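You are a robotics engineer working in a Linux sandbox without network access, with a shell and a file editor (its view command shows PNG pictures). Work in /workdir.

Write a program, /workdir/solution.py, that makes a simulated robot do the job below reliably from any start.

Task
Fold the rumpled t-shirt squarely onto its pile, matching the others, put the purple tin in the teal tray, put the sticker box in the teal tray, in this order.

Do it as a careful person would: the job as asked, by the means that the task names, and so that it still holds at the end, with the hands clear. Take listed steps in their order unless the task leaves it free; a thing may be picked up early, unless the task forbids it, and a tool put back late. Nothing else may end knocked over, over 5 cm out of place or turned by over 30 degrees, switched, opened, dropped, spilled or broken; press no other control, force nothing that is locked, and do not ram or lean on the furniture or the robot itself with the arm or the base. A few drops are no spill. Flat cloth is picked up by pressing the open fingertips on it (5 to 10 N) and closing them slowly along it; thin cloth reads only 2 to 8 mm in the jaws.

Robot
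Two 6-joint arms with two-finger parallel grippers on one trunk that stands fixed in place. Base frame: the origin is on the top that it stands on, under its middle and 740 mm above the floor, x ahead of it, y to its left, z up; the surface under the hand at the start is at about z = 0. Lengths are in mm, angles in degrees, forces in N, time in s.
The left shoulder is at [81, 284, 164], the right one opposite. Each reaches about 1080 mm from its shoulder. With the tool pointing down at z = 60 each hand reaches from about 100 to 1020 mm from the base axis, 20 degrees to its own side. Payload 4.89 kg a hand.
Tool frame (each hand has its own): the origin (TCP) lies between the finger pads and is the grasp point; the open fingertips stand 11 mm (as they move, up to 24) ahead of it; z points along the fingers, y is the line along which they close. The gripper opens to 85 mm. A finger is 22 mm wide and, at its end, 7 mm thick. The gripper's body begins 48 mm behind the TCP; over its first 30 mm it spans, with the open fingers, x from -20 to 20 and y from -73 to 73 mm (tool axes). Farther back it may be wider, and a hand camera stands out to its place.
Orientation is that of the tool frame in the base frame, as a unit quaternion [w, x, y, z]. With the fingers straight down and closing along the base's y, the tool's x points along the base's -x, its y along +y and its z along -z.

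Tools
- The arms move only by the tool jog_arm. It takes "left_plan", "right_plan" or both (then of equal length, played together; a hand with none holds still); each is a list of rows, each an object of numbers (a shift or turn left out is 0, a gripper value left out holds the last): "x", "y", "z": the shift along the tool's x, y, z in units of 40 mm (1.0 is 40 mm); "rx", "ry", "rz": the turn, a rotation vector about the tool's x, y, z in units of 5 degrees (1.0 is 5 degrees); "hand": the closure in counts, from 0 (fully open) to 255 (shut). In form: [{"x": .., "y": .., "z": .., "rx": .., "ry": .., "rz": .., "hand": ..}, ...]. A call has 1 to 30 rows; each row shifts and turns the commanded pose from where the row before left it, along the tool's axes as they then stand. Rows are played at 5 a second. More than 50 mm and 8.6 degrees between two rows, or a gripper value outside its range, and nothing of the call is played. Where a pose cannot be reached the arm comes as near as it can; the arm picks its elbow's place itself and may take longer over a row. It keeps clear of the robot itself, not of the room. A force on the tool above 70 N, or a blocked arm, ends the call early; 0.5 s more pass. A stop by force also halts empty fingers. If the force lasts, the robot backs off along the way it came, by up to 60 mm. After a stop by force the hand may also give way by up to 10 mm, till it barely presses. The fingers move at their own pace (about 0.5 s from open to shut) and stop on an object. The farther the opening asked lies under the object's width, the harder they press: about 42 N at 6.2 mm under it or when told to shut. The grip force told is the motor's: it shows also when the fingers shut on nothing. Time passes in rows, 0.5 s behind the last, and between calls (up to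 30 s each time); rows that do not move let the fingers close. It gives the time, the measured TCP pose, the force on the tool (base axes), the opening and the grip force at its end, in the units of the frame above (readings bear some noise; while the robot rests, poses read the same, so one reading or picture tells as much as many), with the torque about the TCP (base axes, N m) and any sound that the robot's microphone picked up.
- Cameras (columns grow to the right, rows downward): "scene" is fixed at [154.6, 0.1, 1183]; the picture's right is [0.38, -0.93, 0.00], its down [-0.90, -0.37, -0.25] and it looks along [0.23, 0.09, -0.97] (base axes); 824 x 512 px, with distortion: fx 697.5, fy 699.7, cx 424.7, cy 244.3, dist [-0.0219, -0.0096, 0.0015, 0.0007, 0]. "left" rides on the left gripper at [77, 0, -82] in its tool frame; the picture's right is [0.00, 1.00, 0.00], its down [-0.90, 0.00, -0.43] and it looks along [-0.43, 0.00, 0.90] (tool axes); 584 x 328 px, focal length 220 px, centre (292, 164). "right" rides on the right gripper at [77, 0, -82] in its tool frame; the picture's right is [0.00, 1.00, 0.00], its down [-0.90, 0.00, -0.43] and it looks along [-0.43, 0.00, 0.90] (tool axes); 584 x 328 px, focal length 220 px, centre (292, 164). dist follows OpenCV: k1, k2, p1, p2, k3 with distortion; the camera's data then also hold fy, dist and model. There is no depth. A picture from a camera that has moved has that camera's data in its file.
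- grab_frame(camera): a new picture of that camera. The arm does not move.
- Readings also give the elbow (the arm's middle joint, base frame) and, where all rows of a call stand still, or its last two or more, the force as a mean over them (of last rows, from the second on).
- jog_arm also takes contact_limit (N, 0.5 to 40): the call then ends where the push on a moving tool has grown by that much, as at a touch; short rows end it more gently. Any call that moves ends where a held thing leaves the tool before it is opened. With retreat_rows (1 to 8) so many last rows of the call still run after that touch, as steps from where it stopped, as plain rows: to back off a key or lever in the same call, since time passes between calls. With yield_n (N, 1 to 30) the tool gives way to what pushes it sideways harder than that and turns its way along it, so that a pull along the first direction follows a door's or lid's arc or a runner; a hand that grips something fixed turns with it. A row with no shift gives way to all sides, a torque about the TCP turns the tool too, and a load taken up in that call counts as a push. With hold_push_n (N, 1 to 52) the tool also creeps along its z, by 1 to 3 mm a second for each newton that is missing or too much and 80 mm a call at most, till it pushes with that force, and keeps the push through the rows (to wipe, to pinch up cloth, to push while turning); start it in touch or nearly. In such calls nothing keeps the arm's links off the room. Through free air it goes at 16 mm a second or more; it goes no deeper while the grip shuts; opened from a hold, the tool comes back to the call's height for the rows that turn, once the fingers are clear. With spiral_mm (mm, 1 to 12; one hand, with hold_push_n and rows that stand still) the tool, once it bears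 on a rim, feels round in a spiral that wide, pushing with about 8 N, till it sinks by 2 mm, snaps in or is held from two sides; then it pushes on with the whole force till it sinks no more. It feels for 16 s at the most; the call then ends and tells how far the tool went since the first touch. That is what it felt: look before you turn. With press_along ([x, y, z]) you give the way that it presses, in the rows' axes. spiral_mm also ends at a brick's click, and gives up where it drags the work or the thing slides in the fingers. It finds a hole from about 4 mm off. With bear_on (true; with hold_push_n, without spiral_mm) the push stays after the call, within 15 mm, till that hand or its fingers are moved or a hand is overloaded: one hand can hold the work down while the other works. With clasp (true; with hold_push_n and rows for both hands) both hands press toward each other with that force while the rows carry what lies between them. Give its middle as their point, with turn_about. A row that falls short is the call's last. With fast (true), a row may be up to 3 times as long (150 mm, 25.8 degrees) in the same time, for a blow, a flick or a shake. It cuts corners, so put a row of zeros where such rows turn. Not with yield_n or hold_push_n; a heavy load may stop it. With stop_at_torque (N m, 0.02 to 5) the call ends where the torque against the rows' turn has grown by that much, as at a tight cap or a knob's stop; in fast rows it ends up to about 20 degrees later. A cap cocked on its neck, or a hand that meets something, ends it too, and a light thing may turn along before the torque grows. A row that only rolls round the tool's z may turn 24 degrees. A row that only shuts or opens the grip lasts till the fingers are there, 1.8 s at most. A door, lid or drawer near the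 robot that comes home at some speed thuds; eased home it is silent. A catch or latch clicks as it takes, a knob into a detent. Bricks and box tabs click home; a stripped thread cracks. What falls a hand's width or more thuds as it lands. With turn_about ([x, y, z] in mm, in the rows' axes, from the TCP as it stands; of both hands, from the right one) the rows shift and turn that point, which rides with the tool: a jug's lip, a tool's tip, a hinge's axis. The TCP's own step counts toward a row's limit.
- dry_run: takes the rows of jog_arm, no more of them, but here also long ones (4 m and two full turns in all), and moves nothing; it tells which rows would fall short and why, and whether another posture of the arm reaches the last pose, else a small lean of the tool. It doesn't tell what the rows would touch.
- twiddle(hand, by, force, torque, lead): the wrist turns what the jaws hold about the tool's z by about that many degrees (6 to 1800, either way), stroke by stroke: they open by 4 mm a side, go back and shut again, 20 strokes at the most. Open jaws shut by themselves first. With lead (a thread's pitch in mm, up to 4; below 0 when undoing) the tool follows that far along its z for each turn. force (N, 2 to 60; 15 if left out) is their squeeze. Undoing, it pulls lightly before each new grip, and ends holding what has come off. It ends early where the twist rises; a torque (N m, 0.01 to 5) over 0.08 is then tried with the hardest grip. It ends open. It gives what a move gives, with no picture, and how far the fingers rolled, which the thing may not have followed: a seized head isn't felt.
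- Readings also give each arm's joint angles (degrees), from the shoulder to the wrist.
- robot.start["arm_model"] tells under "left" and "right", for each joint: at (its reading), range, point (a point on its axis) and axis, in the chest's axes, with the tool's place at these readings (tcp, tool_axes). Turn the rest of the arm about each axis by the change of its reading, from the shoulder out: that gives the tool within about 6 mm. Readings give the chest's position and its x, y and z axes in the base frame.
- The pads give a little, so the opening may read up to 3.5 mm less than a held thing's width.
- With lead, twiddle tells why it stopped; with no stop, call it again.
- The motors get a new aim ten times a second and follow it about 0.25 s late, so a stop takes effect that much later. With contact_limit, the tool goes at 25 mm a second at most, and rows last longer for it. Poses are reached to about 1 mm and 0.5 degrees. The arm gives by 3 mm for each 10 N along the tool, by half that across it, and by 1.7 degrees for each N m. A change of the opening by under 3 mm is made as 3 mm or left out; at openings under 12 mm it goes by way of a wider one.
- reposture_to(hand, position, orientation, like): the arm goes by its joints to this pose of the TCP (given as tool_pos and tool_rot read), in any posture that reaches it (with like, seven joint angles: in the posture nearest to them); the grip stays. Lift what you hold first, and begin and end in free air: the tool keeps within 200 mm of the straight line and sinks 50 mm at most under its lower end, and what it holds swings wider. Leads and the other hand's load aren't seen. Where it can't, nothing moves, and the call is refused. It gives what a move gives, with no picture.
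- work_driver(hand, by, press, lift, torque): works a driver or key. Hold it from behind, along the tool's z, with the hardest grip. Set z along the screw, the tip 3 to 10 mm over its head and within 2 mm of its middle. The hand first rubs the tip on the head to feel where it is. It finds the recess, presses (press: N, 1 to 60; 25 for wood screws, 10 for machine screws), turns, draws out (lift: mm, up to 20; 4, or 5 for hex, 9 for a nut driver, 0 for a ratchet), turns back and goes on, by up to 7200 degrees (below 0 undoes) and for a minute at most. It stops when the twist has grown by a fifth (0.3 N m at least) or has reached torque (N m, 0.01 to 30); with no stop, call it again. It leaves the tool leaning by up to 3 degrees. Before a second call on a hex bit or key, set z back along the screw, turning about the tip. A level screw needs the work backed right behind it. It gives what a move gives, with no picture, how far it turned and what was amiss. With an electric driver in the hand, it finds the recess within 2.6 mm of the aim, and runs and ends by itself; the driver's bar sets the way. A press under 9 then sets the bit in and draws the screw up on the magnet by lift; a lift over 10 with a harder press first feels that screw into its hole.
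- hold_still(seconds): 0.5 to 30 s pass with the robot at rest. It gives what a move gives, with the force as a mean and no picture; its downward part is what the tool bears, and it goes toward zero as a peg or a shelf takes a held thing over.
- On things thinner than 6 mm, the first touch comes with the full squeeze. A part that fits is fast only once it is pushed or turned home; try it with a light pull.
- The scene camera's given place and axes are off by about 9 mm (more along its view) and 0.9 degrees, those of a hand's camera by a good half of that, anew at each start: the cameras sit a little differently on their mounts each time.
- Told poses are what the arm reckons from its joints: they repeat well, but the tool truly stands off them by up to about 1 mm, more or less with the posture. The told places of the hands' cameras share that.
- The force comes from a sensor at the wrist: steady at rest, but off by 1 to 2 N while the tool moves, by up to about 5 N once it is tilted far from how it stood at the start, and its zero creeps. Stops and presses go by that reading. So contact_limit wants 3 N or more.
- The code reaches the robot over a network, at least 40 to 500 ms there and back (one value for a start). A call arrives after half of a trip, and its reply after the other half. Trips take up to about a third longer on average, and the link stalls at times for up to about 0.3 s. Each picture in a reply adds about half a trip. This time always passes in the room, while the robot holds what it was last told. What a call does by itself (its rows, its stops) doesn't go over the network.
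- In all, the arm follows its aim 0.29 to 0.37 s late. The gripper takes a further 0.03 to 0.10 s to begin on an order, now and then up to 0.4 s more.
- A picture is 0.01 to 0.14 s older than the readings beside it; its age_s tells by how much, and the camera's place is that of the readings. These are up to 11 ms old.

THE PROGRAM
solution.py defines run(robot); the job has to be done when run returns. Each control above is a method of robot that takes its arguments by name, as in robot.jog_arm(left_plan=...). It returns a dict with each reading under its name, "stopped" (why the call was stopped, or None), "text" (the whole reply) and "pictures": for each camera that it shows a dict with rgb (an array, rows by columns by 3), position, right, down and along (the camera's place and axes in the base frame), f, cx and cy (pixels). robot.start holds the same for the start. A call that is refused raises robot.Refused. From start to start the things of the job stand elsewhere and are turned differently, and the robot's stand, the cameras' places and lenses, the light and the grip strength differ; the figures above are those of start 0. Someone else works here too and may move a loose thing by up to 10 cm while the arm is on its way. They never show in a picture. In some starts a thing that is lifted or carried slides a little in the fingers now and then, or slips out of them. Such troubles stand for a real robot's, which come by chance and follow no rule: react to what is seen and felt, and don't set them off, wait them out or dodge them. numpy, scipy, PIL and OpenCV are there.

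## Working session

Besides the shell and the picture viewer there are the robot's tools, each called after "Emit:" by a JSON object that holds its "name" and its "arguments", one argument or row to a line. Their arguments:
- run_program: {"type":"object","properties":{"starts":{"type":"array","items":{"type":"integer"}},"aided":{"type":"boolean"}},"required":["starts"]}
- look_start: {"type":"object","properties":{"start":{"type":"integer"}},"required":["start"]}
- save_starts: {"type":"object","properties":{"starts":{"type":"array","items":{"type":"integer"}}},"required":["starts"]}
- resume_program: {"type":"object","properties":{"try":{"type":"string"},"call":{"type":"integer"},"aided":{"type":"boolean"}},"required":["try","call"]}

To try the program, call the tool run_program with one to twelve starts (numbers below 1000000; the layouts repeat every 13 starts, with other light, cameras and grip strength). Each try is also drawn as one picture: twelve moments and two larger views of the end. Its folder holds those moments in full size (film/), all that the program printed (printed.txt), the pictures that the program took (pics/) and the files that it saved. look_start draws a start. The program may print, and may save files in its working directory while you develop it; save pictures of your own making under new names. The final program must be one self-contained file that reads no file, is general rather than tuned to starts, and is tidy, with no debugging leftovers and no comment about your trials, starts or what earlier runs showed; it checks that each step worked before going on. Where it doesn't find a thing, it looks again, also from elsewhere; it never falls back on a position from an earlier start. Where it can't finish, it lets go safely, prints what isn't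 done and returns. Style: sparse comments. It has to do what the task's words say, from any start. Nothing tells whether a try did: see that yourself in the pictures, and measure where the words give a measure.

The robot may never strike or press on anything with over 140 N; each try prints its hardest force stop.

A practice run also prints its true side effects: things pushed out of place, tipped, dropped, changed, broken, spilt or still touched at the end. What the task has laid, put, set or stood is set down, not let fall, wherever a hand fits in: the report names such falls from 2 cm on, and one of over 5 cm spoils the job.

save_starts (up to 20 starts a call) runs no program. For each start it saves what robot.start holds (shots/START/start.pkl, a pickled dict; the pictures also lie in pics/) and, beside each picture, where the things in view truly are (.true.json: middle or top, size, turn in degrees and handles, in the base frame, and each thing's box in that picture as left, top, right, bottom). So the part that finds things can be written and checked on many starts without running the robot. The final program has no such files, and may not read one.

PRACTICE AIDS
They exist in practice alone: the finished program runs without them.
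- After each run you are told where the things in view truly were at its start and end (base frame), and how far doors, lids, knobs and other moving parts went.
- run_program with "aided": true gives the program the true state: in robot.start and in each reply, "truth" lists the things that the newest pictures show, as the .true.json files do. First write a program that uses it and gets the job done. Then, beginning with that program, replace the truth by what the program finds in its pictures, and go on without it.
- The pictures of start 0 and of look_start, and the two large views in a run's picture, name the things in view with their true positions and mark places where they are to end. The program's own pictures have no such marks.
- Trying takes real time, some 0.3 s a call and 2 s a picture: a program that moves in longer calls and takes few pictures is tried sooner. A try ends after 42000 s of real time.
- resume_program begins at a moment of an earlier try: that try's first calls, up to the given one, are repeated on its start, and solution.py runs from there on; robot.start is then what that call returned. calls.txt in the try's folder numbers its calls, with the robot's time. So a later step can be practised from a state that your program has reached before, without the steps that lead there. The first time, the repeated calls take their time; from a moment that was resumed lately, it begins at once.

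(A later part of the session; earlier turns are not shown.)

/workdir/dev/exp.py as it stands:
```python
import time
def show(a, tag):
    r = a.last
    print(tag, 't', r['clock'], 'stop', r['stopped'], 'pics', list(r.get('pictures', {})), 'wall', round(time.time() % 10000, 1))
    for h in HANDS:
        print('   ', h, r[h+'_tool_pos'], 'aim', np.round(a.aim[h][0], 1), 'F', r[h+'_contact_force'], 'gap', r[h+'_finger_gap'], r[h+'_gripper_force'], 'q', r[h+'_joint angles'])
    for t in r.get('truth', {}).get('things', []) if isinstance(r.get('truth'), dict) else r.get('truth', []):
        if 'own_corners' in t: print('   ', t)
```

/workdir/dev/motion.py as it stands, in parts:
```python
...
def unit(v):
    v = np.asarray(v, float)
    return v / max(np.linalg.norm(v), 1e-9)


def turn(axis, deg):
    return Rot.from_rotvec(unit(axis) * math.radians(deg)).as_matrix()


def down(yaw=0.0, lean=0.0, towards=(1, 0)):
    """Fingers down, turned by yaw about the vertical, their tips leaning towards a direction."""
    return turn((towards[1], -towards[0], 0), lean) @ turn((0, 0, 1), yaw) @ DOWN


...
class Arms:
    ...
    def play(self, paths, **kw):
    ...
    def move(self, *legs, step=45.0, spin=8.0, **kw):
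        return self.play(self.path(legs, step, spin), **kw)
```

```bash
cd /workdir/runs/003_start0; ls -R . | head -50; cat printed.txt | cut -c1-400; cat calls.txt | cut -c1-200
```

```text
.:
calls.txt
film
film.png
pics
printed.txt
solution.py

./film:
00_0s.png
01_0s.png
02_6s.png
03_6s.png
04_6s.png
05_6s.png
06_10s.png
07_10s.png
08_10s.png
09_10s.png
10_13s.png
11_13s.png

./pics:
000_left.json
000_left.png
000_right.json
000_right.png
000_scene.json
000_scene.png
006_scene.json
006_scene.png
007_right.json
007_right.png
008_left.json
008_left.png
/workdir/runs/003_start0 ['.link', 'solution.py', 'printed.txt', 'pics'] True
start t 0.0 stop None pics ['scene', 'right', 'left'] wall 6662.6
    left [560.2, 363.2, 274.9] aim [560.2 363.2 274.9] F [0.0, 0.0, 0.0] gap 85.2 0.1 q [-8.9, 0.0, 0.0, 100.6, 100.6, 90.0, -8.9]
    right [583.2, -152.8, 289.4] aim [ 583.2 -152.8  289.4] F [0.0, 0.0, 0.0] gap 85.2 0.0 q [13.9, 11.3, 0.0, 85.9, 97.2, 90.0, 13.9]
    {'name': 'orange t-shirt', 'centre': [518.0, 59.0, 32.0], 'corners': [[417.0, 110.0, 4.0], [566.0, -58.0, 8.0], [616.0, 15.0, 2.0], [447.0, 159.0, 4.0]], 'top_z': 111.0, 'own_corners': [[439.0, 55.0, 1.0], [511.0, 64.0, 1.0], [567.0, -39.0, 1.0], [463.0, 136.0, 1.0]], 'lies_open': 0.2, 'neck': [602.0, 37.0, 5.0]}
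clock: 2.5
left_tool_pos: [517.5, 58.7, 199.2]
left_tool_rot: [-0.001, 0.0, 1.0, 0.001]
left_contact_force: [-0.1, 0.3, -0.3]
left_ft_torque: [-0.06, -0.01, -0.02]
left_finger_gap: 60.5
left_gripper_force: 0.0
left_joint angles: [25.0, 13.6, 0.0, 96.6, 110.2, 90.0, 25.1]
left_elbow: [148.0, 370.9, 576.8]
right_tool_pos: [583.2, -152.9, 289.4]
right_tool_rot: [0.0, 0.0, 1.0, 0.0]
right_contact_force: [-0.1, 0.3, -0.1]
right_ft_torque: [-0.05, 0.0, -0.01]
right_finger_gap: 85.2
right_gripper_force: 0.1
right_joint angles: [13.9, 11.3, 0.0, 85.9, 97.2, 90.0, 13.9]
right_elbow: [139.2, -393.2, 580.9]
left joints allow a turn about the tool's z of: [200.0, -150.0]
chest position: [-0.1, 0.2, 164.0]
chest axes: [[1.0, -0.0001, 0.0], [0.0001, 1.0, 0.0], [0.0, 0.0, 1.0]]
above t 2.5 stop None pics [] wall 6664.1
    left [517.5, 58.7, 199.2] aim [518.  59. 200.] F [-0.1, 0.3, -0.3] gap 60.5 0.0 q [25.0, 13.6, 0.0, 96.6, 110.2, 90.0, 25.1]
    right [583.2, -152.9, 289.4] aim [ 583.2 -152.8  289.4] F [-0.1, 0.3, -0.1] gap 85.2 0.1 q [13.9, 11.3, 0.0, 85.9, 97.2, 90.0, 13.9]
    {'name': 'orange t-shirt', 'centre': [518.0, 59.0, 32.0], 'corners': [[417.0, 110.0, 4.0], [566.0, -58.0, 8.0], [616.0, 15.0, 2.0], [447.0, 159.0, 4.0]], 'top_z': 111.0, 'own_corners': [[439.0, 55.0, 1.0], [511.0, 64.0, 1.0], [567.0, -39.0, 1.0], [463.0, 136.0, 1.0]], 'lies_open': 0.2, 'neck': [602.0, 37.0, 5.0]}
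low t 3.9 stop None pics [] wall 6668.2
    left [517.6, 59.2, 70.3] aim [518.  59.  70.] F [-0.1, -0.1, 0.5] gap 60.5 0.3 q [25.0, 22.3, 0.0, 106.3, 128.6, 90.0, 25.0]
    right [583.2, -152.8, 289.4] aim [ 583.2 -152.8  289.4] F [-0.3, 0.1, 0.0] gap 85.2 0.0 q [13.9, 11.3, 0.0, 85.9, 97.2, 90.0, 13.9]
    {'name': 'orange t-shirt', 'centre': [517.0, 61.0, 27.0], 'corners': [[417.0, 110.0, 4.0], [566.0, -58.0, 9.0], [617.0, 15.0, 2.0], [447.0, 159.0, 4.0]], 'top_z': 83.0, 'own_corners': [[439.0, 55.0, 1.0], [511.0, 64.0, 1.0], [567.0, -39.0, 1.0], [463.0, 136.0, 1.0]], 'lies_open': 0.2, 'neck': [602.0, 37.0, 5.0]}
shut t 6.3 stop None pics [] wall 6689.2
    left [517.6, 59.1, 69.9] aim [518.  59.  70.] F [-0.3, -0.3, 0.4] gap 7.9 31.4 q [25.0, 22.3, 0.0, 106.4, 128.7, 90.0, 25.1]
    right [583.2, -152.8, 289.4] aim [ 583.2 -152.8  289.4] F [-0.1, -0.1, -0.1] gap 85.2 0.0 q [13.9, 11.3, 0.0, 85.9, 97.2, 90.0, 13.9]
    {'name': 'orange t-shirt', 'centre': [517.0, 64.0, 26.0], 'corners': [[417.0, 62.0, 1.0], [565.0, -52.0, 12.0], [617.0, 42.0, 3.0], [447.0, 159.0, 4.0]], 'top_z': 85.0, 'own_corners': [[438.0, 55.0, 1.0], [511.0, 64.0, 1.0], [563.0, -37.0, 1.0], [463.0, 136.0, 1.0]], 'lies_open': 0.2, 'neck': [602.0, 37.0, 5.0]}
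lift t 10.1 stop None pics [] wall 6724.8
    left [449.8, 99.3, 642.8] aim [450. 100. 650.] F [-0.3, -0.5, -0.4] gap 7.9 31.1 q [24.0, 27.6, 0.0, 1.1, 29.0, 90.0, 24.1]
    right [583.3, -153.0, 289.4] aim [ 583.2 -152.8  289.4] F [-0.1, -0.1, 0.0] gap 85.2 0.1 q [13.9, 11.3, 0.0, 85.9, 97.2, 90.0, 13.9]
    {'name': 'orange t-shirt', 'centre': [445.0, 101.0, 550.0], 'corners': [[387.0, 141.0, 464.0], [356.0, 57.0, 474.0], [537.0, 63.0, 563.0], [547.0, 122.0, 504.0]], 'top_z': 657.0, 'own_corners': [[400.0, 68.0, 482.0], [431.0, 109.0, 529.0], [505.0, 62.0, 477.0], [371.0, 100.0, 384.0]], 'lies_open': 0.13, 'neck': [543.0, 120.0, 496.0]}
scene 6726.674759149551 dict_keys(['stopped', 'text', 'taken', 'truth', 'pictures'])
right 6728.870279073715 dict_keys(['stopped', 'text', 'taken', 'truth', 'pictures'])
left 6730.974303245544 dict_keys(['stopped', 'text', 'taken', 'truth', 'pictures'])
taken
clock: 13.3
left_tool_pos: [449.8, 99.5, 642.3]
left_tool_rot: [0.001, -0.001, 1.0, 0.0]
left_contact_force: [-0.5, -0.3, -0.5]
left_mean force: [-0.34, -0.32, -0.54]
left_ft_torque: [0.05, -0.06, 0.0]
left_finger_gap: 7.9
left_gripper_force: 30.8
left_joint angles: [24.0, 27.6, 0.0, 1.2, 28.9, 90.0, 24.1]
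left_elbow: [237.0, 333.1, 541.0]
right_tool_pos: [583.2, -152.7, 289.4]
right_tool_rot: [0.0, 0.0, 1.0, 0.0]
right_contact_force: [-0.4, 0.0, -0.2]
right_mean force: [-0.27, -0.18, -0.05]
right_ft_torque: [0.0, -0.05, 0.0]
right_finger_gap: 85.2
right_gripper_force: 0.0
right_joint angles: [13.9, 11.3, 0.0, 85.9, 97.2, 90.0, 13.9]
right_elbow: [139.2, -393.2, 580.9]
chest position: [-0.1, 0.2, 164.0]
chest axes: [[1.0, 0.0, 0.0], [0.0, 1.0, 0.0], [0.0, 0.0, 1.0]] 6754.062376022339
1 2.5 s jog_arm
2 3.9 s jog_arm
3 6.3 s jog_arm
4 10.1 s jog_arm
5 10.2 s grab_frame
6 10.4 s grab_frame
7 10.6 s grab_frame
8 13.3 s hold_still
```

View /workdir/runs/003_start0/film.png

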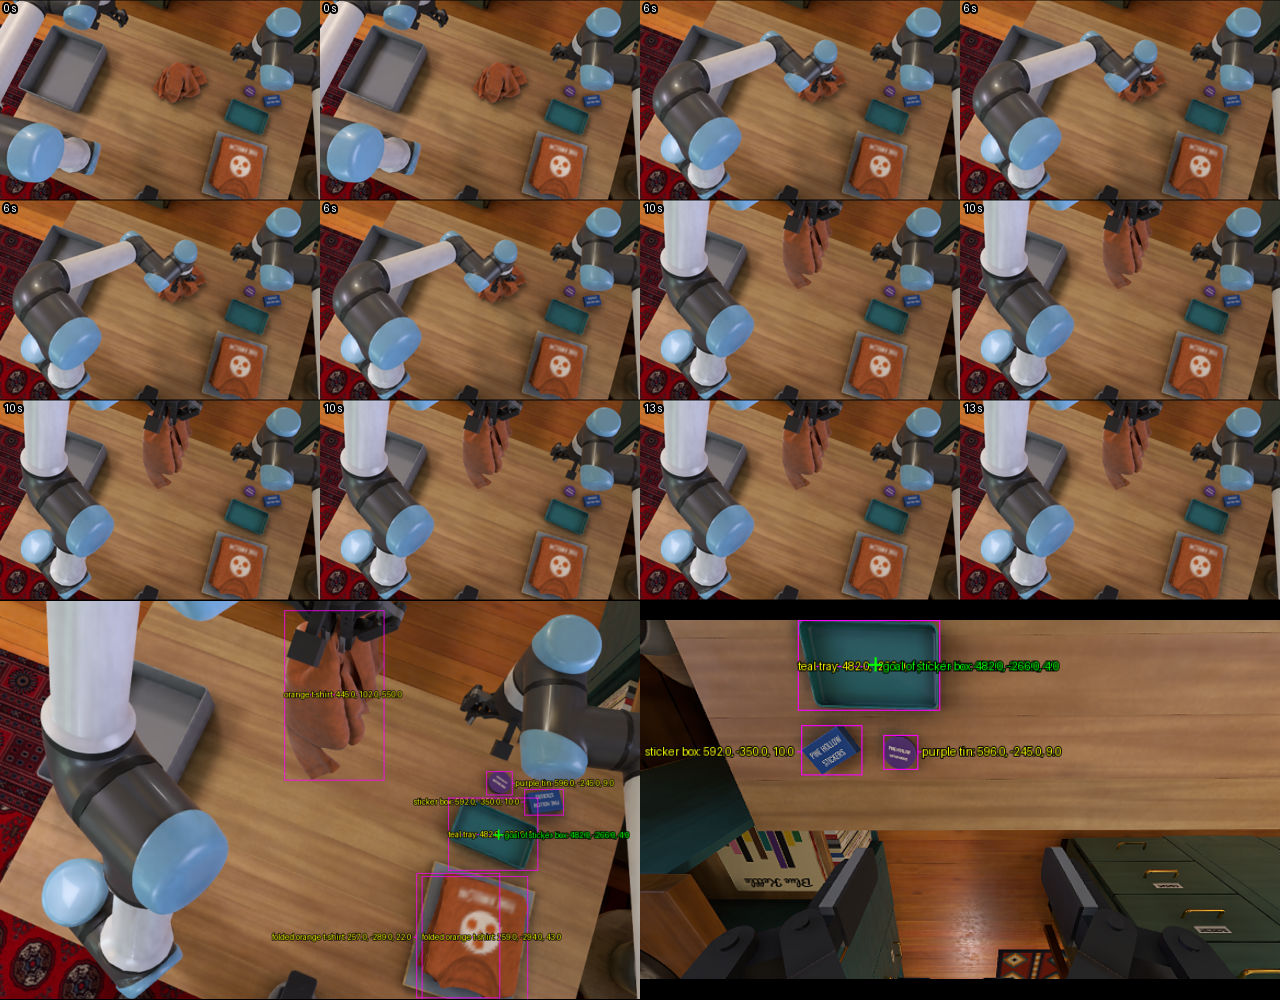

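```bash
cd /workdir; which gcc g++ cc clang tcc rustc go; python3 -c "import numba" ; python3 --version; python3 -c "import cv2; print([x for x in dir(cv2) if x in ('dnn','ml','ximgproc','SIFT_create','DISOpticalFlow_create')])"
cat > dev/see.py <<'EOF'
def project(pic, pts):
    d = np.asarray(pts, float) - pic["position"]
    z = np.maximum(d @ pic["along"], 1e-3)
    x, y = d @ pic["right"] / z, d @ pic["down"] / z
    if pic.get("dist") is not None:
        k1, k2, p1, p2, k3 = pic["dist"]
        r2 = np.minimum(x * x + y * y, 2.5)
        k = 1 + r2 * (k1 + r2 * (k2 + r2 * k3))
        x, y = x * k + 2 * p1 * x * y + p2 * (r2 + 2 * x * x), y * k + p1 * (r2 + 2 * y * y) + 2 * p2 * x * y
    return np.stack([pic["cx"] + pic["f"] * x, pic["cy"] + pic.get("fy", pic["f"]) * y], -1)


X0, Y0, NX, NY, CELL = 860.0, 900.0, 480, 900, 2.0


def ortho(pic, z=0.0):
    i, j = np.mgrid[:NX, :NY]
    pts = np.stack([X0 - i * CELL, Y0 - j * CELL, np.full(i.shape, z)], -1)
    uv = project(pic, pts).astype(np.float32)
    return cv2.remap(pic["rgb"], uv[..., 0], uv[..., 1], cv2.INTER_CUBIC)
EOF
cat >> dev/exp.py <<'EOF'

def shirt(r):
    for t in r.get('truth', {}).get('things', []) if isinstance(r.get('truth'), dict) else r.get('truth', []):
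        if 'own_corners' in t: return t

def snap(a, tag, cams=('scene',)):
    from PIL import Image
    for c in cams:
        r = a.robot.grab_frame(camera=c)
        Image.fromarray(ortho(r['pictures'][c])).save(f'{tag}_{c}.png')
        t = shirt(r)
        if t: print('   ', tag, c, t['own_corners'], t['neck'], t['lies_open'], t['top_z'])
    return shirt(r)

def pinch(a, h, xy, yaw=0, gap=40, z=0, push=7, R=None):
    R = down(yaw) if R is None else R
    a.move({h: ((*xy, z + 70), R, gap)})
    a.move({h: ((*xy, z + 26),)})
    p = a.aim[h][0]
    a.play({h: [(p, R, gap)] * 4 + [(p, R, g) for g in np.linspace(gap, 0, 6)[1:]] + [(p, R, 0)] * 2}, hold_push_n=push)
    show(a, 'pinch')
EOF
cat > dev/e2.py <<'EOF'
def run(robot):
    a = Arms(robot)
    t = shirt(robot.start)
    x, y, _ = t['centre']
    a.move({'left': ((x, y, 200), down(0), 50), 'right': ((450, -500, 400), down(0))}, {'left': ((x, y, 75),)})
    a.move({'left': (None, None, 0)})
    show(a, 'shut')
    a.move({'left': ((480, y - 100, 420),)}, {'left': ((480, y - 100, 290),)}, {'left': ((480, y + 200, 40),)})
    a.move({'left': (None, None, 60)}, {'left': ((480, y + 250, 400),)}, {'left': ((480, 450, 400),)})
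    show(a, 'laid')
    t = snap(a, 'a')
    c = np.array(t['own_corners'])
    k = np.argmin(c[:, 1])
    print('corner', k, c[k])
    xy = c[k][:2] + 20 * unit(np.array(t['centre'][:2]) - c[k][:2])
    a.move({'right': ((*xy, 300), down(0))})
    snap(a, 'b', ('right',))
    pinch(a, 'right', xy)
    print(a.last['text'])
    a.move({'right': ((450, 0, 300),)}, {'right': ((450, 0, 700), down(0, 45, (0, 1)))}, {'left': ((450, 450, 300), down(0, 90, (0, -1)) @ turn((0,0,1), 90))})
    show(a, 'hang')
    t = snap(a, 'c', ('scene', 'left'))
EOF
cat dev/motion.py dev/see.py dev/exp.py dev/e2.py > solution.py
```

```text
Python 3.13.15
['DISOpticalFlow_create', 'SIFT_create', 'dnn', 'ml']
which: no gcc in (/usr/local/sbin:/usr/local/bin:/usr/sbin:/usr/bin:/sbin:/bin)
which: no g++ in (/usr/local/sbin:/usr/local/bin:/usr/sbin:/usr/bin:/sbin:/bin)
which: no cc in (/usr/local/sbin:/usr/local/bin:/usr/sbin:/usr/bin:/sbin:/bin)
which: no clang in (/usr/local/sbin:/usr/local/bin:/usr/sbin:/usr/bin:/sbin:/bin)
which: no tcc in (/usr/local/sbin:/usr/local/bin:/usr/sbin:/usr/bin:/sbin:/bin)
which: no rustc in (/usr/local/sbin:/usr/local/bin:/usr/sbin:/usr/bin:/sbin:/bin)
which: no go in (/usr/local/sbin:/usr/local/bin:/usr/sbin:/usr/bin:/sbin:/bin)
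Traceback (most recent call last):
  File "<string>", line 1, in <module>
    import numba
ModuleNotFoundError: No module named 'numba'
```

Emit:
{"name": "run_program", "arguments": {
  "starts": [0,1],
  "aided": true
}}

```text
start 0: the program ran to its end; ended at 36 s after 14 calls; force stops 0; side effects: band tee is still touched; picture: runs/004_start0/film.png
truly, at the start (base frame, mm): orange t-shirt middle [518.0, 59.0, 32.0], its own corners (two of the hem, then the upper outer ends) [[439.0, 55.0, 1.0], [511.0, 64.0, 1.0], [567.0, -39.0, 1.0], [463.0, 136.0, 1.0]], the middle of its top edge [602.0, 37.0, 5.0], 20% lying open; purple tin middle [596.0, -245.0, 9.0], turned 76.0 degrees; tee tray top [482.0, -266.0, 4.0], turned 88.0 degrees; sticker box middle [592.0, -350.0, 10.0], turned 119.0 degrees; teal tray middle [482.0, -266.0, 11.0], turned 88.0 degrees; shirt basket middle [378.0, 538.0, 45.0], turned 180.0 degrees; folded orange t-shirt middle [259.0, -294.0, 43.0], turned 96.0 degrees; folded orange t-shirt middle [257.0, -289.0, 22.0], turned 93.0 degrees
truly, at the end (base frame, mm): orange t-shirt middle [434.0, 30.0, 433.0], its own corners (two of the hem, then the upper outer ends) [[393.0, 3.0, 197.0], [498.0, 49.0, 356.0], [463.0, 14.0, 682.0], [412.0, 71.0, 247.0]], the middle of its top edge [366.0, 0.0, 488.0], 11% lying open; purple tin middle [596.0, -245.0, 9.0], turned 76.0 degrees; tee tray top [482.0, -266.0, 4.0], turned 88.0 degrees; sticker box middle [592.0, -350.0, 10.0], turned 119.0 degrees; shirt basket middle [378.0, 538.0, 45.0], turned 180.0 degrees
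ight [[388.0, 119.0, 6.0], [445.0, 164.0, 25.0], [609.0, 41.0, 5.0], [337.0, 42.0, 5.0]] [508.0, 39.0, 20.0] 0.36 47.0
pinch t 27.7 stop None pics [] wall 7004.9
    left [479.7, 449.6, 400.0] aim [479.7 449.6 400. ] F [-0.1, -0.5, 0.0] gap 60.5 0.1 q [-22.5, -12.0, 0.0, 92.9, 80.9, 90.1, -22.6]
    right [595.5, 54.6, 26.2] aim [595.5  54.6  26.2] F [-0.2, 1.7, 6.3] gap 2.9 42.0 q [30.7, 40.7, 0.0, 83.2, 123.9, 89.9, 30.5]
    {'name': 'orange t-shirt', 'centre': [474.0, 155.0, 13.0], 'corners': [[356.0, 201.0, 14.0], [327.0, 45.0, 2.0], [620.0, 51.0, 12.0], [539.0, 268.0, 13.0]], 'top_z': 47.0, 'own_corners': [[388.0, 119.0, 6.0], [446.0, 163.0, 25.0], [610.0, 54.0, 7.0], [337.0, 42.0, 5.0]], 'lies_open': 0.36, 'neck': [511.0, 39.0, 18.0]}
clock: 27.7
left_tool_pos: [479.7, 449.6, 400.0]
left_tool_rot: [0.0, 0.0, 1.0, 0.001]
left_contact_force: [-0.1, -0.5, 0.0]
left_mean force: [0.03, -0.36, -0.03]
left_ft_torque: [0.05, 0.0, -0.01]
left_finger_gap: 60.5
left_gripper_force: 0.1
left_joint angles: [-22.5, -12.0, 0.0, 92.9, 80.9, 90.1, -22.6]
left_elbow: [-19.0, 380.1, 579.8]
right_tool_pos: [595.5, 54.6, 26.2]
right_tool_rot: [0.0, -0.002, 1.0, 0.001]
right_contact_force: [-0.2, 1.7, 6.3]
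right_mean force: [-0.23, 0.94, 6.81]
right_ft_torque: [0.04, 0.0, -0.02]
right_finger_gap: 2.9
right_gripper_force: 42.0
right_joint angles: [30.7, 40.7, 0.0, 83.2, 123.9, 89.9, 30.5]
right_elbow: [294.0, -272.2, 486.0]
right joints allow a turn about the tool's z of: [140.0, -200.0]
chest position: [-0.1, 0.2, 164.0]
chest axes: [[1.0, 0.0, 0.0001], [0.0, 1.0, 0.0], [-0.0001, 0.0, 1.0]]
hang t 35.6 stop None pics [] wall 7085.3
    left [451.9, 450.1, 303.1] aim [450. 450. 300.] F [3.2, 0.6, 0.1] gap 60.5 0.1 q [-52.0, 12.0, 0.0, 103.0, 28.5, 49.9, -175.1]
    right [448.3, 1.2, 696.2] aim [450.   0. 700.] F [0.5, -1.5, -0.9] gap 2.9 41.7 q [16.1, 6.6, 0.0, 42.7, 64.8, 47.6, 22.6]
    {'name': 'orange t-shirt', 'centre': [434.0, 30.0, 433.0], 'corners': [[351.0, -7.0, 540.0], [462.0, -54.0, 308.0], [505.0, 102.0, 315.0], [442.0, 117.0, 266.0]], 'top_z': 695.0, 'own_corners': [[393.0, 3.0, 197.0], [497.0, 50.0, 356.0], [463.0, 14.0, 682.0], [411.0, 71.0, 247.0]], 'lies_open': 0.11, 'neck': [366.0, -1.0, 488.0]}
    c scene [[393.0, 3.0, 197.0], [497.0, 49.0, 356.0], [463.0, 14.0, 682.0], [411.0, 71.0, 247.0]] [366.0, -1.0, 488.0] 0.11 695.0
    c left [[393.0, 3.0, 197.0], [498.0, 49.0, 356.0], [463.0, 14.0, 682.0], [412.0, 71.0, 247.0]] [366.0, 0.0, 488.0] 0.11 695.0

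start 1: the program ran to its end; ended at 39 s after 13 calls; force stops 0; side effects: tee basket is still touched; band tee is still touched; picture: runs/004_start1/film.png
truly, at the start (base frame, mm): orange t-shirt middle [512.0, 41.0, 32.0], its own corners (two of the hem, then the upper outer ends) [[591.0, 45.0, 1.0], [519.0, 36.0, 1.0], [463.0, 139.0, 1.0], [567.0, -36.0, 1.0]], the middle of its top edge [428.0, 63.0, 5.0], 20% lying open; purple tin middle [583.0, -261.0, 9.0], turned 79.0 degrees; tee tray top [482.0, -303.0, 4.0], turned 90.0 degrees; sticker box middle [574.0, -354.0, 10.0], turned 89.0 degrees; teal tray middle [482.0, -303.0, 11.0], turned 90.0 degrees; shirt basket middle [328.0, 511.0, 45.0], turned -174.0 degrees; folded orange t-shirt middle [264.0, -269.0, 43.0], turned 81.0 degrees; folded orange t-shirt middle [267.0, -256.0, 22.0], turned 78.0 degrees; shirt board middle [266.0, -264.0, 6.0], turned 79.0 degrees
truly, at the end (base frame, mm): orange t-shirt middle [470.0, 25.0, 430.0], its own corners (two of the hem, then the upper outer ends) [[423.0, 53.0, 203.0], [519.0, 18.0, 356.0], [436.0, 14.0, 683.0], [511.0, 8.0, 238.0]], the middle of its top edge [416.0, -33.0, 473.0], 11% lying open; purple tin middle [583.0, -261.0, 9.0], turned 79.0 degrees; tee tray top [482.0, -303.0, 4.0], turned 90.0 degrees; sticker box middle [574.0, -354.0, 10.0], turned 89.0 degrees; shirt basket middle [328.0, 515.0, 45.0], turned -174.0 degrees
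2.1 stop None pics [] wall 7038.9
    left [479.9, 451.1, 399.0] aim [479.9 451.1 399. ] F [-0.6, 0.2, -0.2] gap 59.5 0.2 q [-22.8, -12.0, 0.0, 93.0, 81.1, 90.0, -22.8]
    right [388.9, 49.5, 26.5] aim [388.9  49.5  26.5] F [0.0, 1.9, 6.7] gap 5.2 3.3 q [41.4, 25.4, 0.0, 110.2, 135.7, 89.9, 41.3]
    {'name': 'orange t-shirt', 'centre': [478.0, 126.0, 18.0], 'corners': [[364.0, 42.0, 9.0], [522.0, -7.0, 21.0], [582.0, 145.0, 8.0], [434.0, 260.0, 15.0]], 'top_z': 51.0, 'own_corners': [[544.0, 111.0, 2.0], [479.0, 138.0, 4.0], [375.0, 48.0, 8.0], [562.0, 66.0, 1.0]], 'lies_open': 0.28, 'neck': [463.0, 22.0, 2.0]}
clock: 32.1
left_tool_pos: [479.9, 451.1, 399.0]
left_tool_rot: [0.001, 0.0, 1.0, 0.0]
left_contact_force: [-0.6, 0.2, -0.2]
left_mean force: [-0.5, 0.1, -0.33]
left_ft_torque: [-0.04, -0.09, 0.02]
left_finger_gap: 59.5
left_gripper_force: 0.2
left_joint angles: [-22.8, -12.0, 0.0, 93.0, 81.1, 90.0, -22.8]
left_elbow: [-19.0, 379.0, 580.0]
right_tool_pos: [388.9, 49.5, 26.5]
right_tool_rot: [0.0, -0.002, 1.0, 0.002]
right_contact_force: [0.0, 1.9, 6.7]
right_mean force: [-0.05, 1.53, 6.87]
right_ft_torque: [0.08, -0.01, 0.0]
right_finger_gap: 5.2
right_gripper_force: 3.3
right_joint angles: [41.4, 25.4, 0.0, 110.2, 135.7, 89.9, 41.3]
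right_elbow: [192.1, -294.2, 548.0]
right joints allow a turn about the tool's z of: [130.0, -210.0]
chest position: [0.0, 0.2, 164.0]
chest axes: [[1.0, 0.0, 0.0001], [0.0, 1.0, 0.0], [-0.0001, 0.0, 1.0]]
hang t 37.9 stop stopped in row 26 (left hand): the arm was blocked (upper arm on something outside); the commanded pose is now the measured one pics [] wall 7097.7
    left [464.4, 449.5, 349.5] aim [464.4 449.5 349.5] F [-1.4, 0.7, 1.9] gap 59.5 0.1 q [-51.7, -17.6, 0.0, 110.1, 66.1, 46.9, -100.3]
    right [449.1, 1.7, 696.7] aim [449.1   1.7 696.7] F [2.2, 0.4, -1.0] gap 3.6 22.7 q [16.2, 6.9, 0.0, 42.3, 64.6, 47.6, 22.3]
    {'name': 'orange t-shirt', 'centre': [470.0, 24.0, 430.0], 'corners': [[398.0, 52.0, 230.0], [414.0, -54.0, 524.0], [556.0, 44.0, 257.0], [495.0, 102.0, 296.0]], 'top_z': 695.0, 'own_corners': [[423.0, 52.0, 203.0], [519.0, 18.0, 356.0], [436.0, 14.0, 683.0], [511.0, 8.0, 238.0]], 'lies_open': 0.11, 'neck': [417.0, -34.0, 473.0]}
    c scene [[425.0, 53.0, 203.0], [522.0, 25.0, 357.0], [436.0, 14.0, 683.0], [516.0, 16.0, 238.0]] [423.0, -35.0, 472.0] 0.11 695.0
    c left [[422.0, 52.0, 203.0], [518.0, 17.0, 356.0], [436.0, 14.0, 683.0], [510.0, 7.0, 238.0]] [416.0, -34.0, 473.0] 0.11 695.0
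```

```bash
cd /workdir/runs; ls; cut -c1-260 00[45]*/printed.txt
```

```text
002_start7
003_start0
004_start0
004_start1
shut t 5.8 stop None pics [] wall 6889.9
    left [517.5, 59.1, 75.3] aim [518.  59.  75.] F [-0.4, -0.5, 0.2] gap 6.7 25.6 q [25.0, 21.9, 0.0, 106.0, 127.8, 90.0, 25.0]
    right [449.6, -499.9, 400.3] aim [ 450. -500.  400.] F [-0.3, 0.5, 0.0] gap 85.2 0.1 q [-31.3, -15.2, 0.0, 95.2, 80.0, 90.0, -31.3]
    {'name': 'orange t-shirt', 'centre': [517.0, 63.0, 26.0], 'corners': [[418.0, 61.0, 1.0], [565.0, -56.0, 10.0], [616.0, 42.0, 2.0], [447.0, 159.0, 4.0]], 'top_z': 84.0, 'own_corners': [[438.0, 56.0, 1.0], [511.0, 63.0, 1.0], [566.0, -38.0, 1.0], [463.0, 13
laid t 14.7 stop None pics [] wall 6955.2
    left [479.8, 449.6, 400.0] aim [480. 450. 400.] F [-0.3, -0.2, 0.1] gap 60.5 0.1 q [-22.6, -12.0, 0.0, 92.9, 80.9, 89.9, -22.7]
    right [449.7, -499.9, 400.3] aim [ 450. -500.  400.] F [-0.3, 0.4, -0.2] gap 85.2 0.0 q [-31.3, -15.2, 0.0, 95.2, 80.0, 90.0, -31.3]
    {'name': 'orange t-shirt', 'centre': [473.0, 157.0, 14.0], 'corners': [[355.0, 201.0, 13.0], [327.0, 45.0, 2.0], [619.0, 43.0, 2.0], [535.0, 272.0, 15.0]], 'top_z': 47.0, 'own_corners': [[388.0, 119.0, 6.0], [445.0, 164.0, 25.0], [609.0, 41.0, 5.0], [337.0
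    a scene [[388.0, 119.0, 6.0], [445.0, 164.0, 25.0], [609.0, 41.0, 5.0], [337.0, 42.0, 5.0]] [508.0, 39.0, 20.0] 0.36 47.0
corner 2 [609.  41.   5.]
    b right [[388.0, 119.0, 6.0], [445.0, 164.0, 25.0], [609.0, 41.0, 5.0], [337.0, 42.0, 5.0]] [508.0, 39.0, 20.0] 0.36 47.0
pinch t 27.7 stop None pics [] wall 7004.9
    left [479.7, 449.6, 400.0] aim [479.7 449.6 400. ] F [-0.1, -0.5, 0.0] gap 60.5 0.1 q [-22.5, -12.0, 0.0, 92.9, 80.9, 90.1, -22.6]
    right [595.5, 54.6, 26.2] aim [595.5  54.6  26.2] F [-0.2, 1.7, 6.3] gap 2.9 42.0 q [30.7, 40.7, 0.0, 83.2, 123.9, 89.9, 30.5]
    {'name': 'orange t-shirt', 'centre': [474.0, 155.0, 13.0], 'corners': [[356.0, 201.0, 14.0], [327.0, 45.0, 2.0], [620.0, 51.0, 12.0], [539.0, 268.0, 13.0]], 'top_z': 47.0, 'own_corners': [[388.0, 119.0, 6.0], [446.0, 163.0, 25.0], [610.0, 54.0, 7.0], [337.
clock: 27.7
left_tool_pos: [479.7, 449.6, 400.0]
left_tool_rot: [0.0, 0.0, 1.0, 0.001]
left_contact_force: [-0.1, -0.5, 0.0]
left_mean force: [0.03, -0.36, -0.03]
left_ft_torque: [0.05, 0.0, -0.01]
left_finger_gap: 60.5
left_gripper_force: 0.1
left_joint angles: [-22.5, -12.0, 0.0, 92.9, 80.9, 90.1, -22.6]
left_elbow: [-19.0, 380.1, 579.8]
right_tool_pos: [595.5, 54.6, 26.2]
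right_tool_rot: [0.0, -0.002, 1.0, 0.001]
right_contact_force: [-0.2, 1.7, 6.3]
right_mean force: [-0.23, 0.94, 6.81]
right_ft_torque: [0.04, 0.0, -0.02]
right_finger_gap: 2.9
right_gripper_force: 42.0
right_joint angles: [30.7, 40.7, 0.0, 83.2, 123.9, 89.9, 30.5]
right_elbow: [294.0, -272.2, 486.0]
right joints allow a turn about the tool's z of: [140.0, -200.0]
chest position: [-0.1, 0.2, 164.0]
chest axes: [[1.0, 0.0, 0.0001], [0.0, 1.0, 0.0], [-0.0001, 0.0, 1.0]]
hang t 35.6 stop None pics [] wall 7085.3
    left [451.9, 450.1, 303.1] aim [450. 450. 300.] F [3.2, 0.6, 0.1] gap 60.5 0.1 q [-52.0, 12.0, 0.0, 103.0, 28.5, 49.9, -175.1]
    right [448.3, 1.2, 696.2] aim [450.   0. 700.] F [0.5, -1.5, -0.9] gap 2.9 41.7 q [16.1, 6.6, 0.0, 42.7, 64.8, 47.6, 22.6]
    {'name': 'orange t-shirt', 'centre': [434.0, 30.0, 433.0], 'corners': [[351.0, -7.0, 540.0], [462.0, -54.0, 308.0], [505.0, 102.0, 315.0], [442.0, 117.0, 266.0]], 'top_z': 695.0, 'own_corners': [[393.0, 3.0, 197.0], [497.0, 50.0, 356.0], [463.0, 14.0, 682.
    c scene [[393.0, 3.0, 197.0], [497.0, 49.0, 356.0], [463.0, 14.0, 682.0], [411.0, 71.0, 247.0]] [366.0, -1.0, 488.0] 0.11 695.0
    c left [[393.0, 3.0, 197.0], [498.0, 49.0, 356.0], [463.0, 14.0, 682.0], [412.0, 71.0, 247.0]] [366.0, 0.0, 488.0] 0.11 695.0
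shut t 5.2 stop None pics [] wall 6885.5
    left [512.5, 41.1, 75.2] aim [512.  41.  75.] F [-0.5, 0.6, 0.8] gap 6.4 13.2 q [26.8, 22.7, 0.0, 104.9, 127.7, 89.9, 26.8]
    right [449.6, -500.2, 399.9] aim [ 450. -500.  400.] F [0.3, 0.1, 0.2] gap 85.2 0.0 q [-31.3, -15.2, 0.0, 95.3, 80.0, 90.0, -31.3]
    {'name': 'orange t-shirt', 'centre': [513.0, 39.0, 26.0], 'corners': [[413.0, 86.0, 2.0], [583.0, -59.0, 4.0], [613.0, -10.0, 4.0], [465.0, 157.0, 10.0]], 'top_z': 82.0, 'own_corners': [[591.0, 45.0, 1.0], [519.0, 37.0, 1.0], [464.0, 139.0, 1.0], [567.0, -
laid t 14.5 stop None pics [] wall 6956.4
    left [479.5, 450.9, 399.0] aim [480. 450. 400.] F [-0.7, 0.0, 0.1] gap 59.5 0.0 q [-22.9, -12.0, 0.0, 93.0, 81.0, 89.8, -22.9]
    right [449.7, -499.9, 399.9] aim [ 450. -500.  400.] F [-0.1, -0.1, 0.5] gap 85.2 0.0 q [-31.3, -15.2, 0.0, 95.3, 80.0, 90.0, -31.3]
    {'name': 'orange t-shirt', 'centre': [479.0, 127.0, 18.0], 'corners': [[365.0, 40.0, 7.0], [522.0, -7.0, 21.0], [582.0, 145.0, 8.0], [434.0, 260.0, 15.0]], 'top_z': 51.0, 'own_corners': [[544.0, 111.0, 2.0], [479.0, 138.0, 4.0], [374.0, 35.0, 6.0], [562.0,
    a scene [[544.0, 111.0, 2.0], [479.0, 138.0, 4.0], [374.0, 35.0, 6.0], [562.0, 66.0, 1.0]] [463.0, 22.0, 2.0] 0.29 51.0
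corner 2 [374.  35.   6.]
    b right [[544.0, 111.0, 2.0], [479.0, 138.0, 4.0], [374.0, 35.0, 6.0], [562.0, 66.0, 1.0]] [463.0, 22.0, 2.0] 0.29 51.0
pinch t 32.1 stop None pics [] wall 7038.9
    left [479.9, 451.1, 399.0] aim [479.9 451.1 399. ] F [-0.6, 0.2, -0.2] gap 59.5 0.2 q [-22.8, -12.0, 0.0, 93.0, 81.1, 90.0, -22.8]
    right [388.9, 49.5, 26.5] aim [388.9  49.5  26.5] F [0.0, 1.9, 6.7] gap 5.2 3.3 q [41.4, 25.4, 0.0, 110.2, 135.7, 89.9, 41.3]
    {'name': 'orange t-shirt', 'centre': [478.0, 126.0, 18.0], 'corners': [[364.0, 42.0, 9.0], [522.0, -7.0, 21.0], [582.0, 145.0, 8.0], [434.0, 260.0, 15.0]], 'top_z': 51.0, 'own_corners': [[544.0, 111.0, 2.0], [479.0, 138.0, 4.0], [375.0, 48.0, 8.0], [562.0,
clock: 32.1
left_tool_pos: [479.9, 451.1, 399.0]
left_tool_rot: [0.001, 0.0, 1.0, 0.0]
left_contact_force: [-0.6, 0.2, -0.2]
left_mean force: [-0.5, 0.1, -0.33]
left_ft_torque: [-0.04, -0.09, 0.02]
left_finger_gap: 59.5
left_gripper_force: 0.2
left_joint angles: [-22.8, -12.0, 0.0, 93.0, 81.1, 90.0, -22.8]
left_elbow: [-19.0, 379.0, 580.0]
right_tool_pos: [388.9, 49.5, 26.5]
right_tool_rot: [0.0, -0.002, 1.0, 0.002]
right_contact_force: [0.0, 1.9, 6.7]
right_mean force: [-0.05, 1.53, 6.87]
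right_ft_torque: [0.08, -0.01, 0.0]
right_finger_gap: 5.2
right_gripper_force: 3.3
right_joint angles: [41.4, 25.4, 0.0, 110.2, 135.7, 89.9, 41.3]
right_elbow: [192.1, -294.2, 548.0]
right joints allow a turn about the tool's z of: [130.0, -210.0]
chest position: [0.0, 0.2, 164.0]
chest axes: [[1.0, 0.0, 0.0001], [0.0, 1.0, 0.0], [-0.0001, 0.0, 1.0]]
hang t 37.9 stop stopped in row 26 (left hand): the arm was blocked (upper arm on something outside); the commanded pose is now the measured one pics [] wall 7097.7
    left [464.4, 449.5, 349.5] aim [464.4 449.5 349.5] F [-1.4, 0.7, 1.9] gap 59.5 0.1 q [-51.7, -17.6, 0.0, 110.1, 66.1, 46.9, -100.3]
    right [449.1, 1.7, 696.7] aim [449.1   1.7 696.7] F [2.2, 0.4, -1.0] gap 3.6 22.7 q [16.2, 6.9, 0.0, 42.3, 64.6, 47.6, 22.3]
    {'name': 'orange t-shirt', 'centre': [470.0, 24.0, 430.0], 'corners': [[398.0, 52.0, 230.0], [414.0, -54.0, 524.0], [556.0, 44.0, 257.0], [495.0, 102.0, 296.0]], 'top_z': 695.0, 'own_corners': [[423.0, 52.0, 203.0], [519.0, 18.0, 356.0], [436.0, 14.0, 683.
    c scene [[425.0, 53.0, 203.0], [522.0, 25.0, 357.0], [436.0, 14.0, 683.0], [516.0, 16.0, 238.0]] [423.0, -35.0, 472.0] 0.11 695.0
    c left [[422.0, 52.0, 203.0], [518.0, 17.0, 356.0], [436.0, 14.0, 683.0], [510.0, 7.0, 238.0]] [416.0, -34.0, 473.0] 0.11 695.0
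```

```bash
cd /workdir/runs; ls 004_start0/pics; python3 -c "
from PIL import Image
W=Image.new('RGB',(584*2+500,656))
import glob
for i,s in enumerate('01'):
    d=f'004_start{s}/'
    W.paste(Image.open(sorted(glob.glob(d+'pics/*_right.png'))[-1]),(0,i*328))
    W.paste(Image.open(sorted(glob.glob(d+'pics/*_left.png'))[-1]),(584,i*328))
    W.paste(Image.open(d+'a_scene.png').crop((200,60,700,388)),(1168,i*328))
W.save('../pics/v.png')"
```

```text
000_left.json
000_left.png
000_right.json
000_right.png
000_scene.json
000_scene.png
007_scene.json
007_scene.png
009_right.json
009_right.png
018_scene.json
018_scene.png
019_left.json
019_left.png
```

View /workdir/pics/v.png

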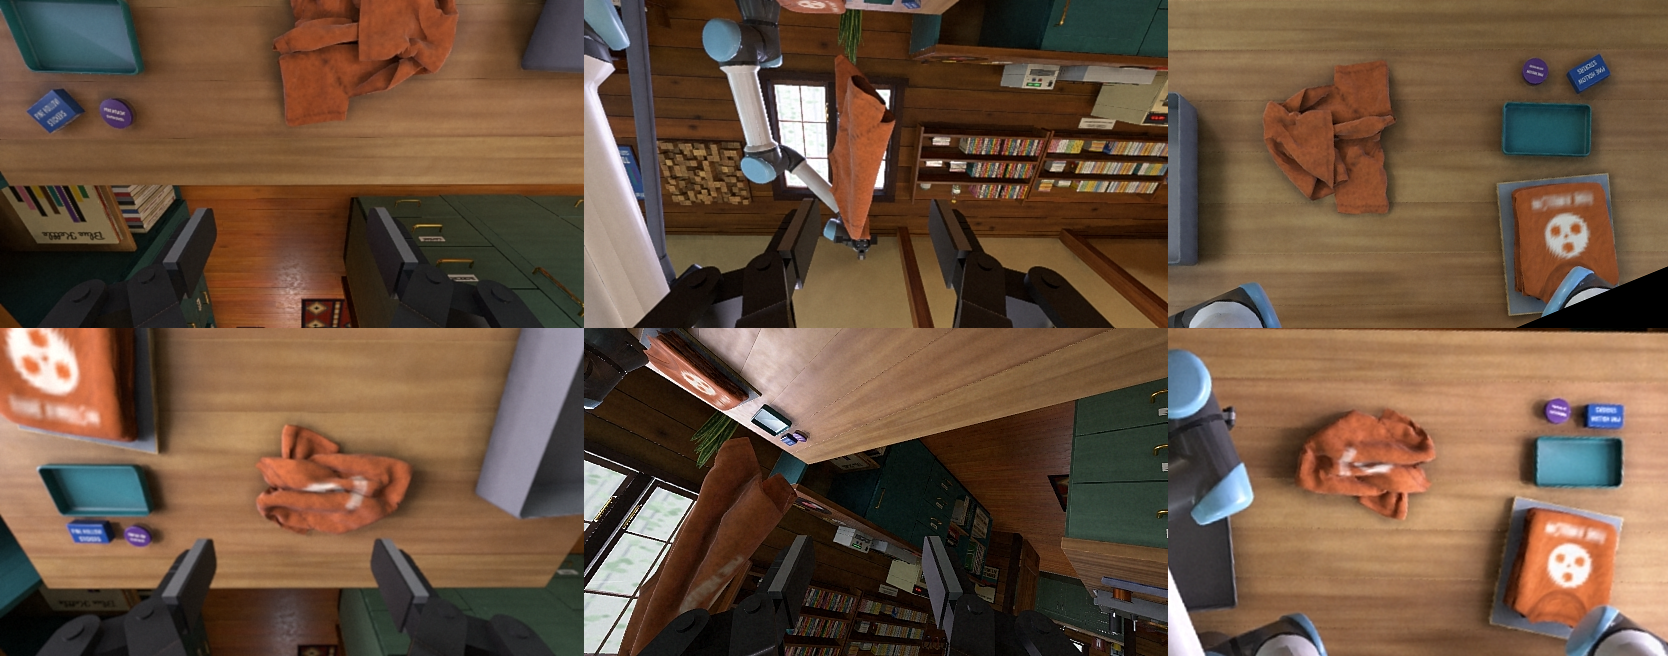

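```bash
cd /workdir; cat runs/004_start0/calls.txt; cat > dev/e3.py <<'EOF'
def run(robot):
    a = Arms(robot)
    show(a, 'start')
    a.move({'left': ((480, 450, 400), down(0))})
    a.move({'right': ((620, 120, 530), down(0, 20, (0, 1)))}, {'right': ((620, 120, 480),)}, {'right': ((200, 120, 40), down(0))})
    a.move({'right': (None, None, 50)}, {'right': ((200, 120, 200),)}, {'right': ((450, -350, 400),)})
    show(a, 'laid')
    t = snap(a, 'a')
    c = np.array(t['own_corners'])
    cen = np.array(t['centre'][:2])
    xy = [c[k][:2] + 22 * unit(cen - c[k][:2]) for k in (0, 1)]
    if xy[0][1] < xy[1][1]: xy = xy[::-1]
    a.move({'left': ((420, 120, 330), down(0))})
    snap(a, 'b', ('left',))
    a.move({'left': ((*xy[0], 130), down(0))})
    snap(a, 'b2', ('left',))
EOF
cat dev/motion.py dev/see.py dev/exp.py dev/e3.py > solution.py
```

```text
1 3.2 s jog_arm
2 5.8 s jog_arm
3 10.8 s jog_arm
4 14.7 s jog_arm
5 14.9 s grab_frame
6 19.6 s jog_arm
7 19.7 s grab_frame
8 21.9 s jog_arm
9 23.7 s jog_arm
10 27.7 s jog_arm
11 34.5 s jog_arm
12 35.6 s jog_arm
13 35.8 s grab_frame
14 36.3 s grab_frame
```

Emit:
{"name": "resume_program", "arguments": {
  "try": "004_start0",
  "call": 14,
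  "aided": true
}}

```text
start 0: the program ran to its end; ended at 54 s after 8 calls; force stops 0; side effects: none; picture: runs/005_start0/film.png
truly, at the start (base frame, mm): orange t-shirt middle [518.0, 59.0, 32.0], its own corners (two of the hem, then the upper outer ends) [[439.0, 55.0, 1.0], [511.0, 64.0, 1.0], [567.0, -39.0, 1.0], [463.0, 136.0, 1.0]], the middle of its top edge [602.0, 37.0, 5.0], 20% lying open; purple tin middle [596.0, -245.0, 9.0], turned 76.0 degrees; tee tray top [482.0, -266.0, 4.0], turned 88.0 degrees; sticker box middle [592.0, -350.0, 10.0], turned 119.0 degrees; teal tray middle [482.0, -266.0, 11.0], turned 88.0 degrees; shirt basket middle [378.0, 538.0, 45.0], turned 180.0 degrees; folded orange t-shirt middle [259.0, -294.0, 43.0], turned 96.0 degrees; folded orange t-shirt middle [257.0, -289.0, 22.0], turned 93.0 degrees
truly, at the end (base frame, mm): orange t-shirt middle [566.0, 114.0, 33.0], its own corners (two of the hem, then the upper outer ends) [[514.0, 75.0, 1.0], [625.0, 128.0, 8.0], [576.0, 30.0, 47.0], [538.0, 175.0, 1.0]], the middle of its top edge [479.0, 101.0, 15.0], 16% lying open; purple tin middle [596.0, -245.0, 9.0], turned 76.0 degrees; tee tray top [482.0, -266.0, 4.0], turned 88.0 degrees; sticker box middle [592.0, -350.0, 10.0], turned 119.0 degrees; teal tray middle [482.0, -266.0, 11.0], turned 88.0 degrees; folded orange t-shirt middle [259.0, -294.0, 43.0], turned 96.0 degrees; folded orange t-shirt middle [257.0, -289.0, 22.0], turned 93.0 degrees; shirt board middle [260.0, -289.0, 6.0], turned 95.0 degrees
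start t 36.3 stop None pics ['left'] wall 7592.1
    left [451.7, 450.2, 303.1] aim [451.7 450.2 303.1] F [3.0, 0.7, -0.1] gap 60.5 0.0 q [-52.0, 12.0, 0.0, 103.0, 28.5, 49.9, -175.0]
    right [448.4, 1.5, 696.4] aim [448.4   1.5 696.4] F [0.6, -1.7, -1.1] gap 2.9 42.8 q [16.1, 6.6, 0.0, 42.7, 64.8, 47.6, 22.6]
    {'name': 'orange t-shirt', 'centre': [434.0, 30.0, 433.0], 'corners': [[351.0, -7.0, 539.0], [462.0, -54.0, 308.0], [506.0, 101.0, 315.0], [443.0, 117.0, 266.0]], 'top_z': 695.0, 'own_corners': [[393.0, 3.0, 197.0], [498.0, 49.0, 356.0], [463.0, 14.0, 682.0], [412.0, 71.0, 247.0]], 'lies_open': 0.11, 'neck': [366.0, 0.0, 488.0]}
laid t 48.5 stop None pics [] wall 7653.1
    left [480.0, 450.3, 399.7] aim [480. 450. 400.] F [-0.2, 0.0, -0.4] gap 60.5 0.0 q [-22.9, -12.0, 0.0, 92.9, 81.0, 89.7, -23.1]
    right [447.8, -351.5, 400.6] aim [ 450. -350.  400.] F [0.5, -0.6, -0.3] gap 50.4 0.1 q [-25.3, -16.4, 0.0, 96.6, 69.1, 67.2, -27.8]
    {'name': 'orange t-shirt', 'centre': [566.0, 114.0, 33.0], 'corners': [[470.0, 89.0, 2.0], [593.0, 24.0, 1.0], [647.0, 114.0, 60.0], [591.0, 226.0, 3.0]], 'top_z': 105.0, 'own_corners': [[514.0, 75.0, 1.0], [625.0, 128.0, 8.0], [576.0, 30.0, 47.0], [538.0, 175.0, 1.0]], 'lies_open': 0.16, 'neck': [479.0, 101.0, 15.0]}
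    a scene [[514.0, 75.0, 1.0], [625.0, 128.0, 8.0], [576.0, 30.0, 47.0], [538.0, 175.0, 1.0]] [479.0, 101.0, 15.0] 0.16 105.0
    b left [[514.0, 75.0, 1.0], [625.0, 128.0, 8.0], [576.0, 30.0, 47.0], [538.0, 175.0, 1.0]] [479.0, 101.0, 15.0] 0.16 105.0
    b2 left [[514.0, 75.0, 1.0], [625.0, 128.0, 8.0], [576.0, 30.0, 47.0], [538.0, 175.0, 1.0]] [479.0, 101.0, 15.0] 0.16 105.0
```

```bash
cd /workdir/runs; ls; ls 005*/pics
```

```text
002_start7
003_start0
004_start0
004_start1
005_start0
020_left.json
020_left.png
026_scene.json
026_scene.png
028_left.json
028_left.png
031_left.json
031_left.png
```

```bash
cd /workdir/runs; cat 005_start0/calls.txt; ls 005_start0/film
```

```text
1 3.2 s jog_arm
2 5.8 s jog_arm
3 10.8 s jog_arm
4 14.7 s jog_arm
5 14.9 s grab_frame
6 19.6 s jog_arm
7 19.7 s grab_frame
8 21.9 s jog_arm
9 23.7 s jog_arm
10 27.7 s jog_arm
11 34.5 s jog_arm
12 35.6 s jog_arm
13 35.8 s grab_frame
14 36.3 s grab_frame
15 40.1 s jog_arm
16 42.1 s jog_arm
17 48.5 s jog_arm
18 48.7 s grab_frame
19 51.5 s jog_arm
20 51.6 s grab_frame
21 54.0 s jog_arm
22 54.2 s grab_frame
00_0s.png
01_6s.png
02_15s.png
03_22s.png
04_28s.png
05_34s.png
06_34s.png
07_40s.png
08_49s.png
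09_49s.png
10_54s.png
11_54s.png
```

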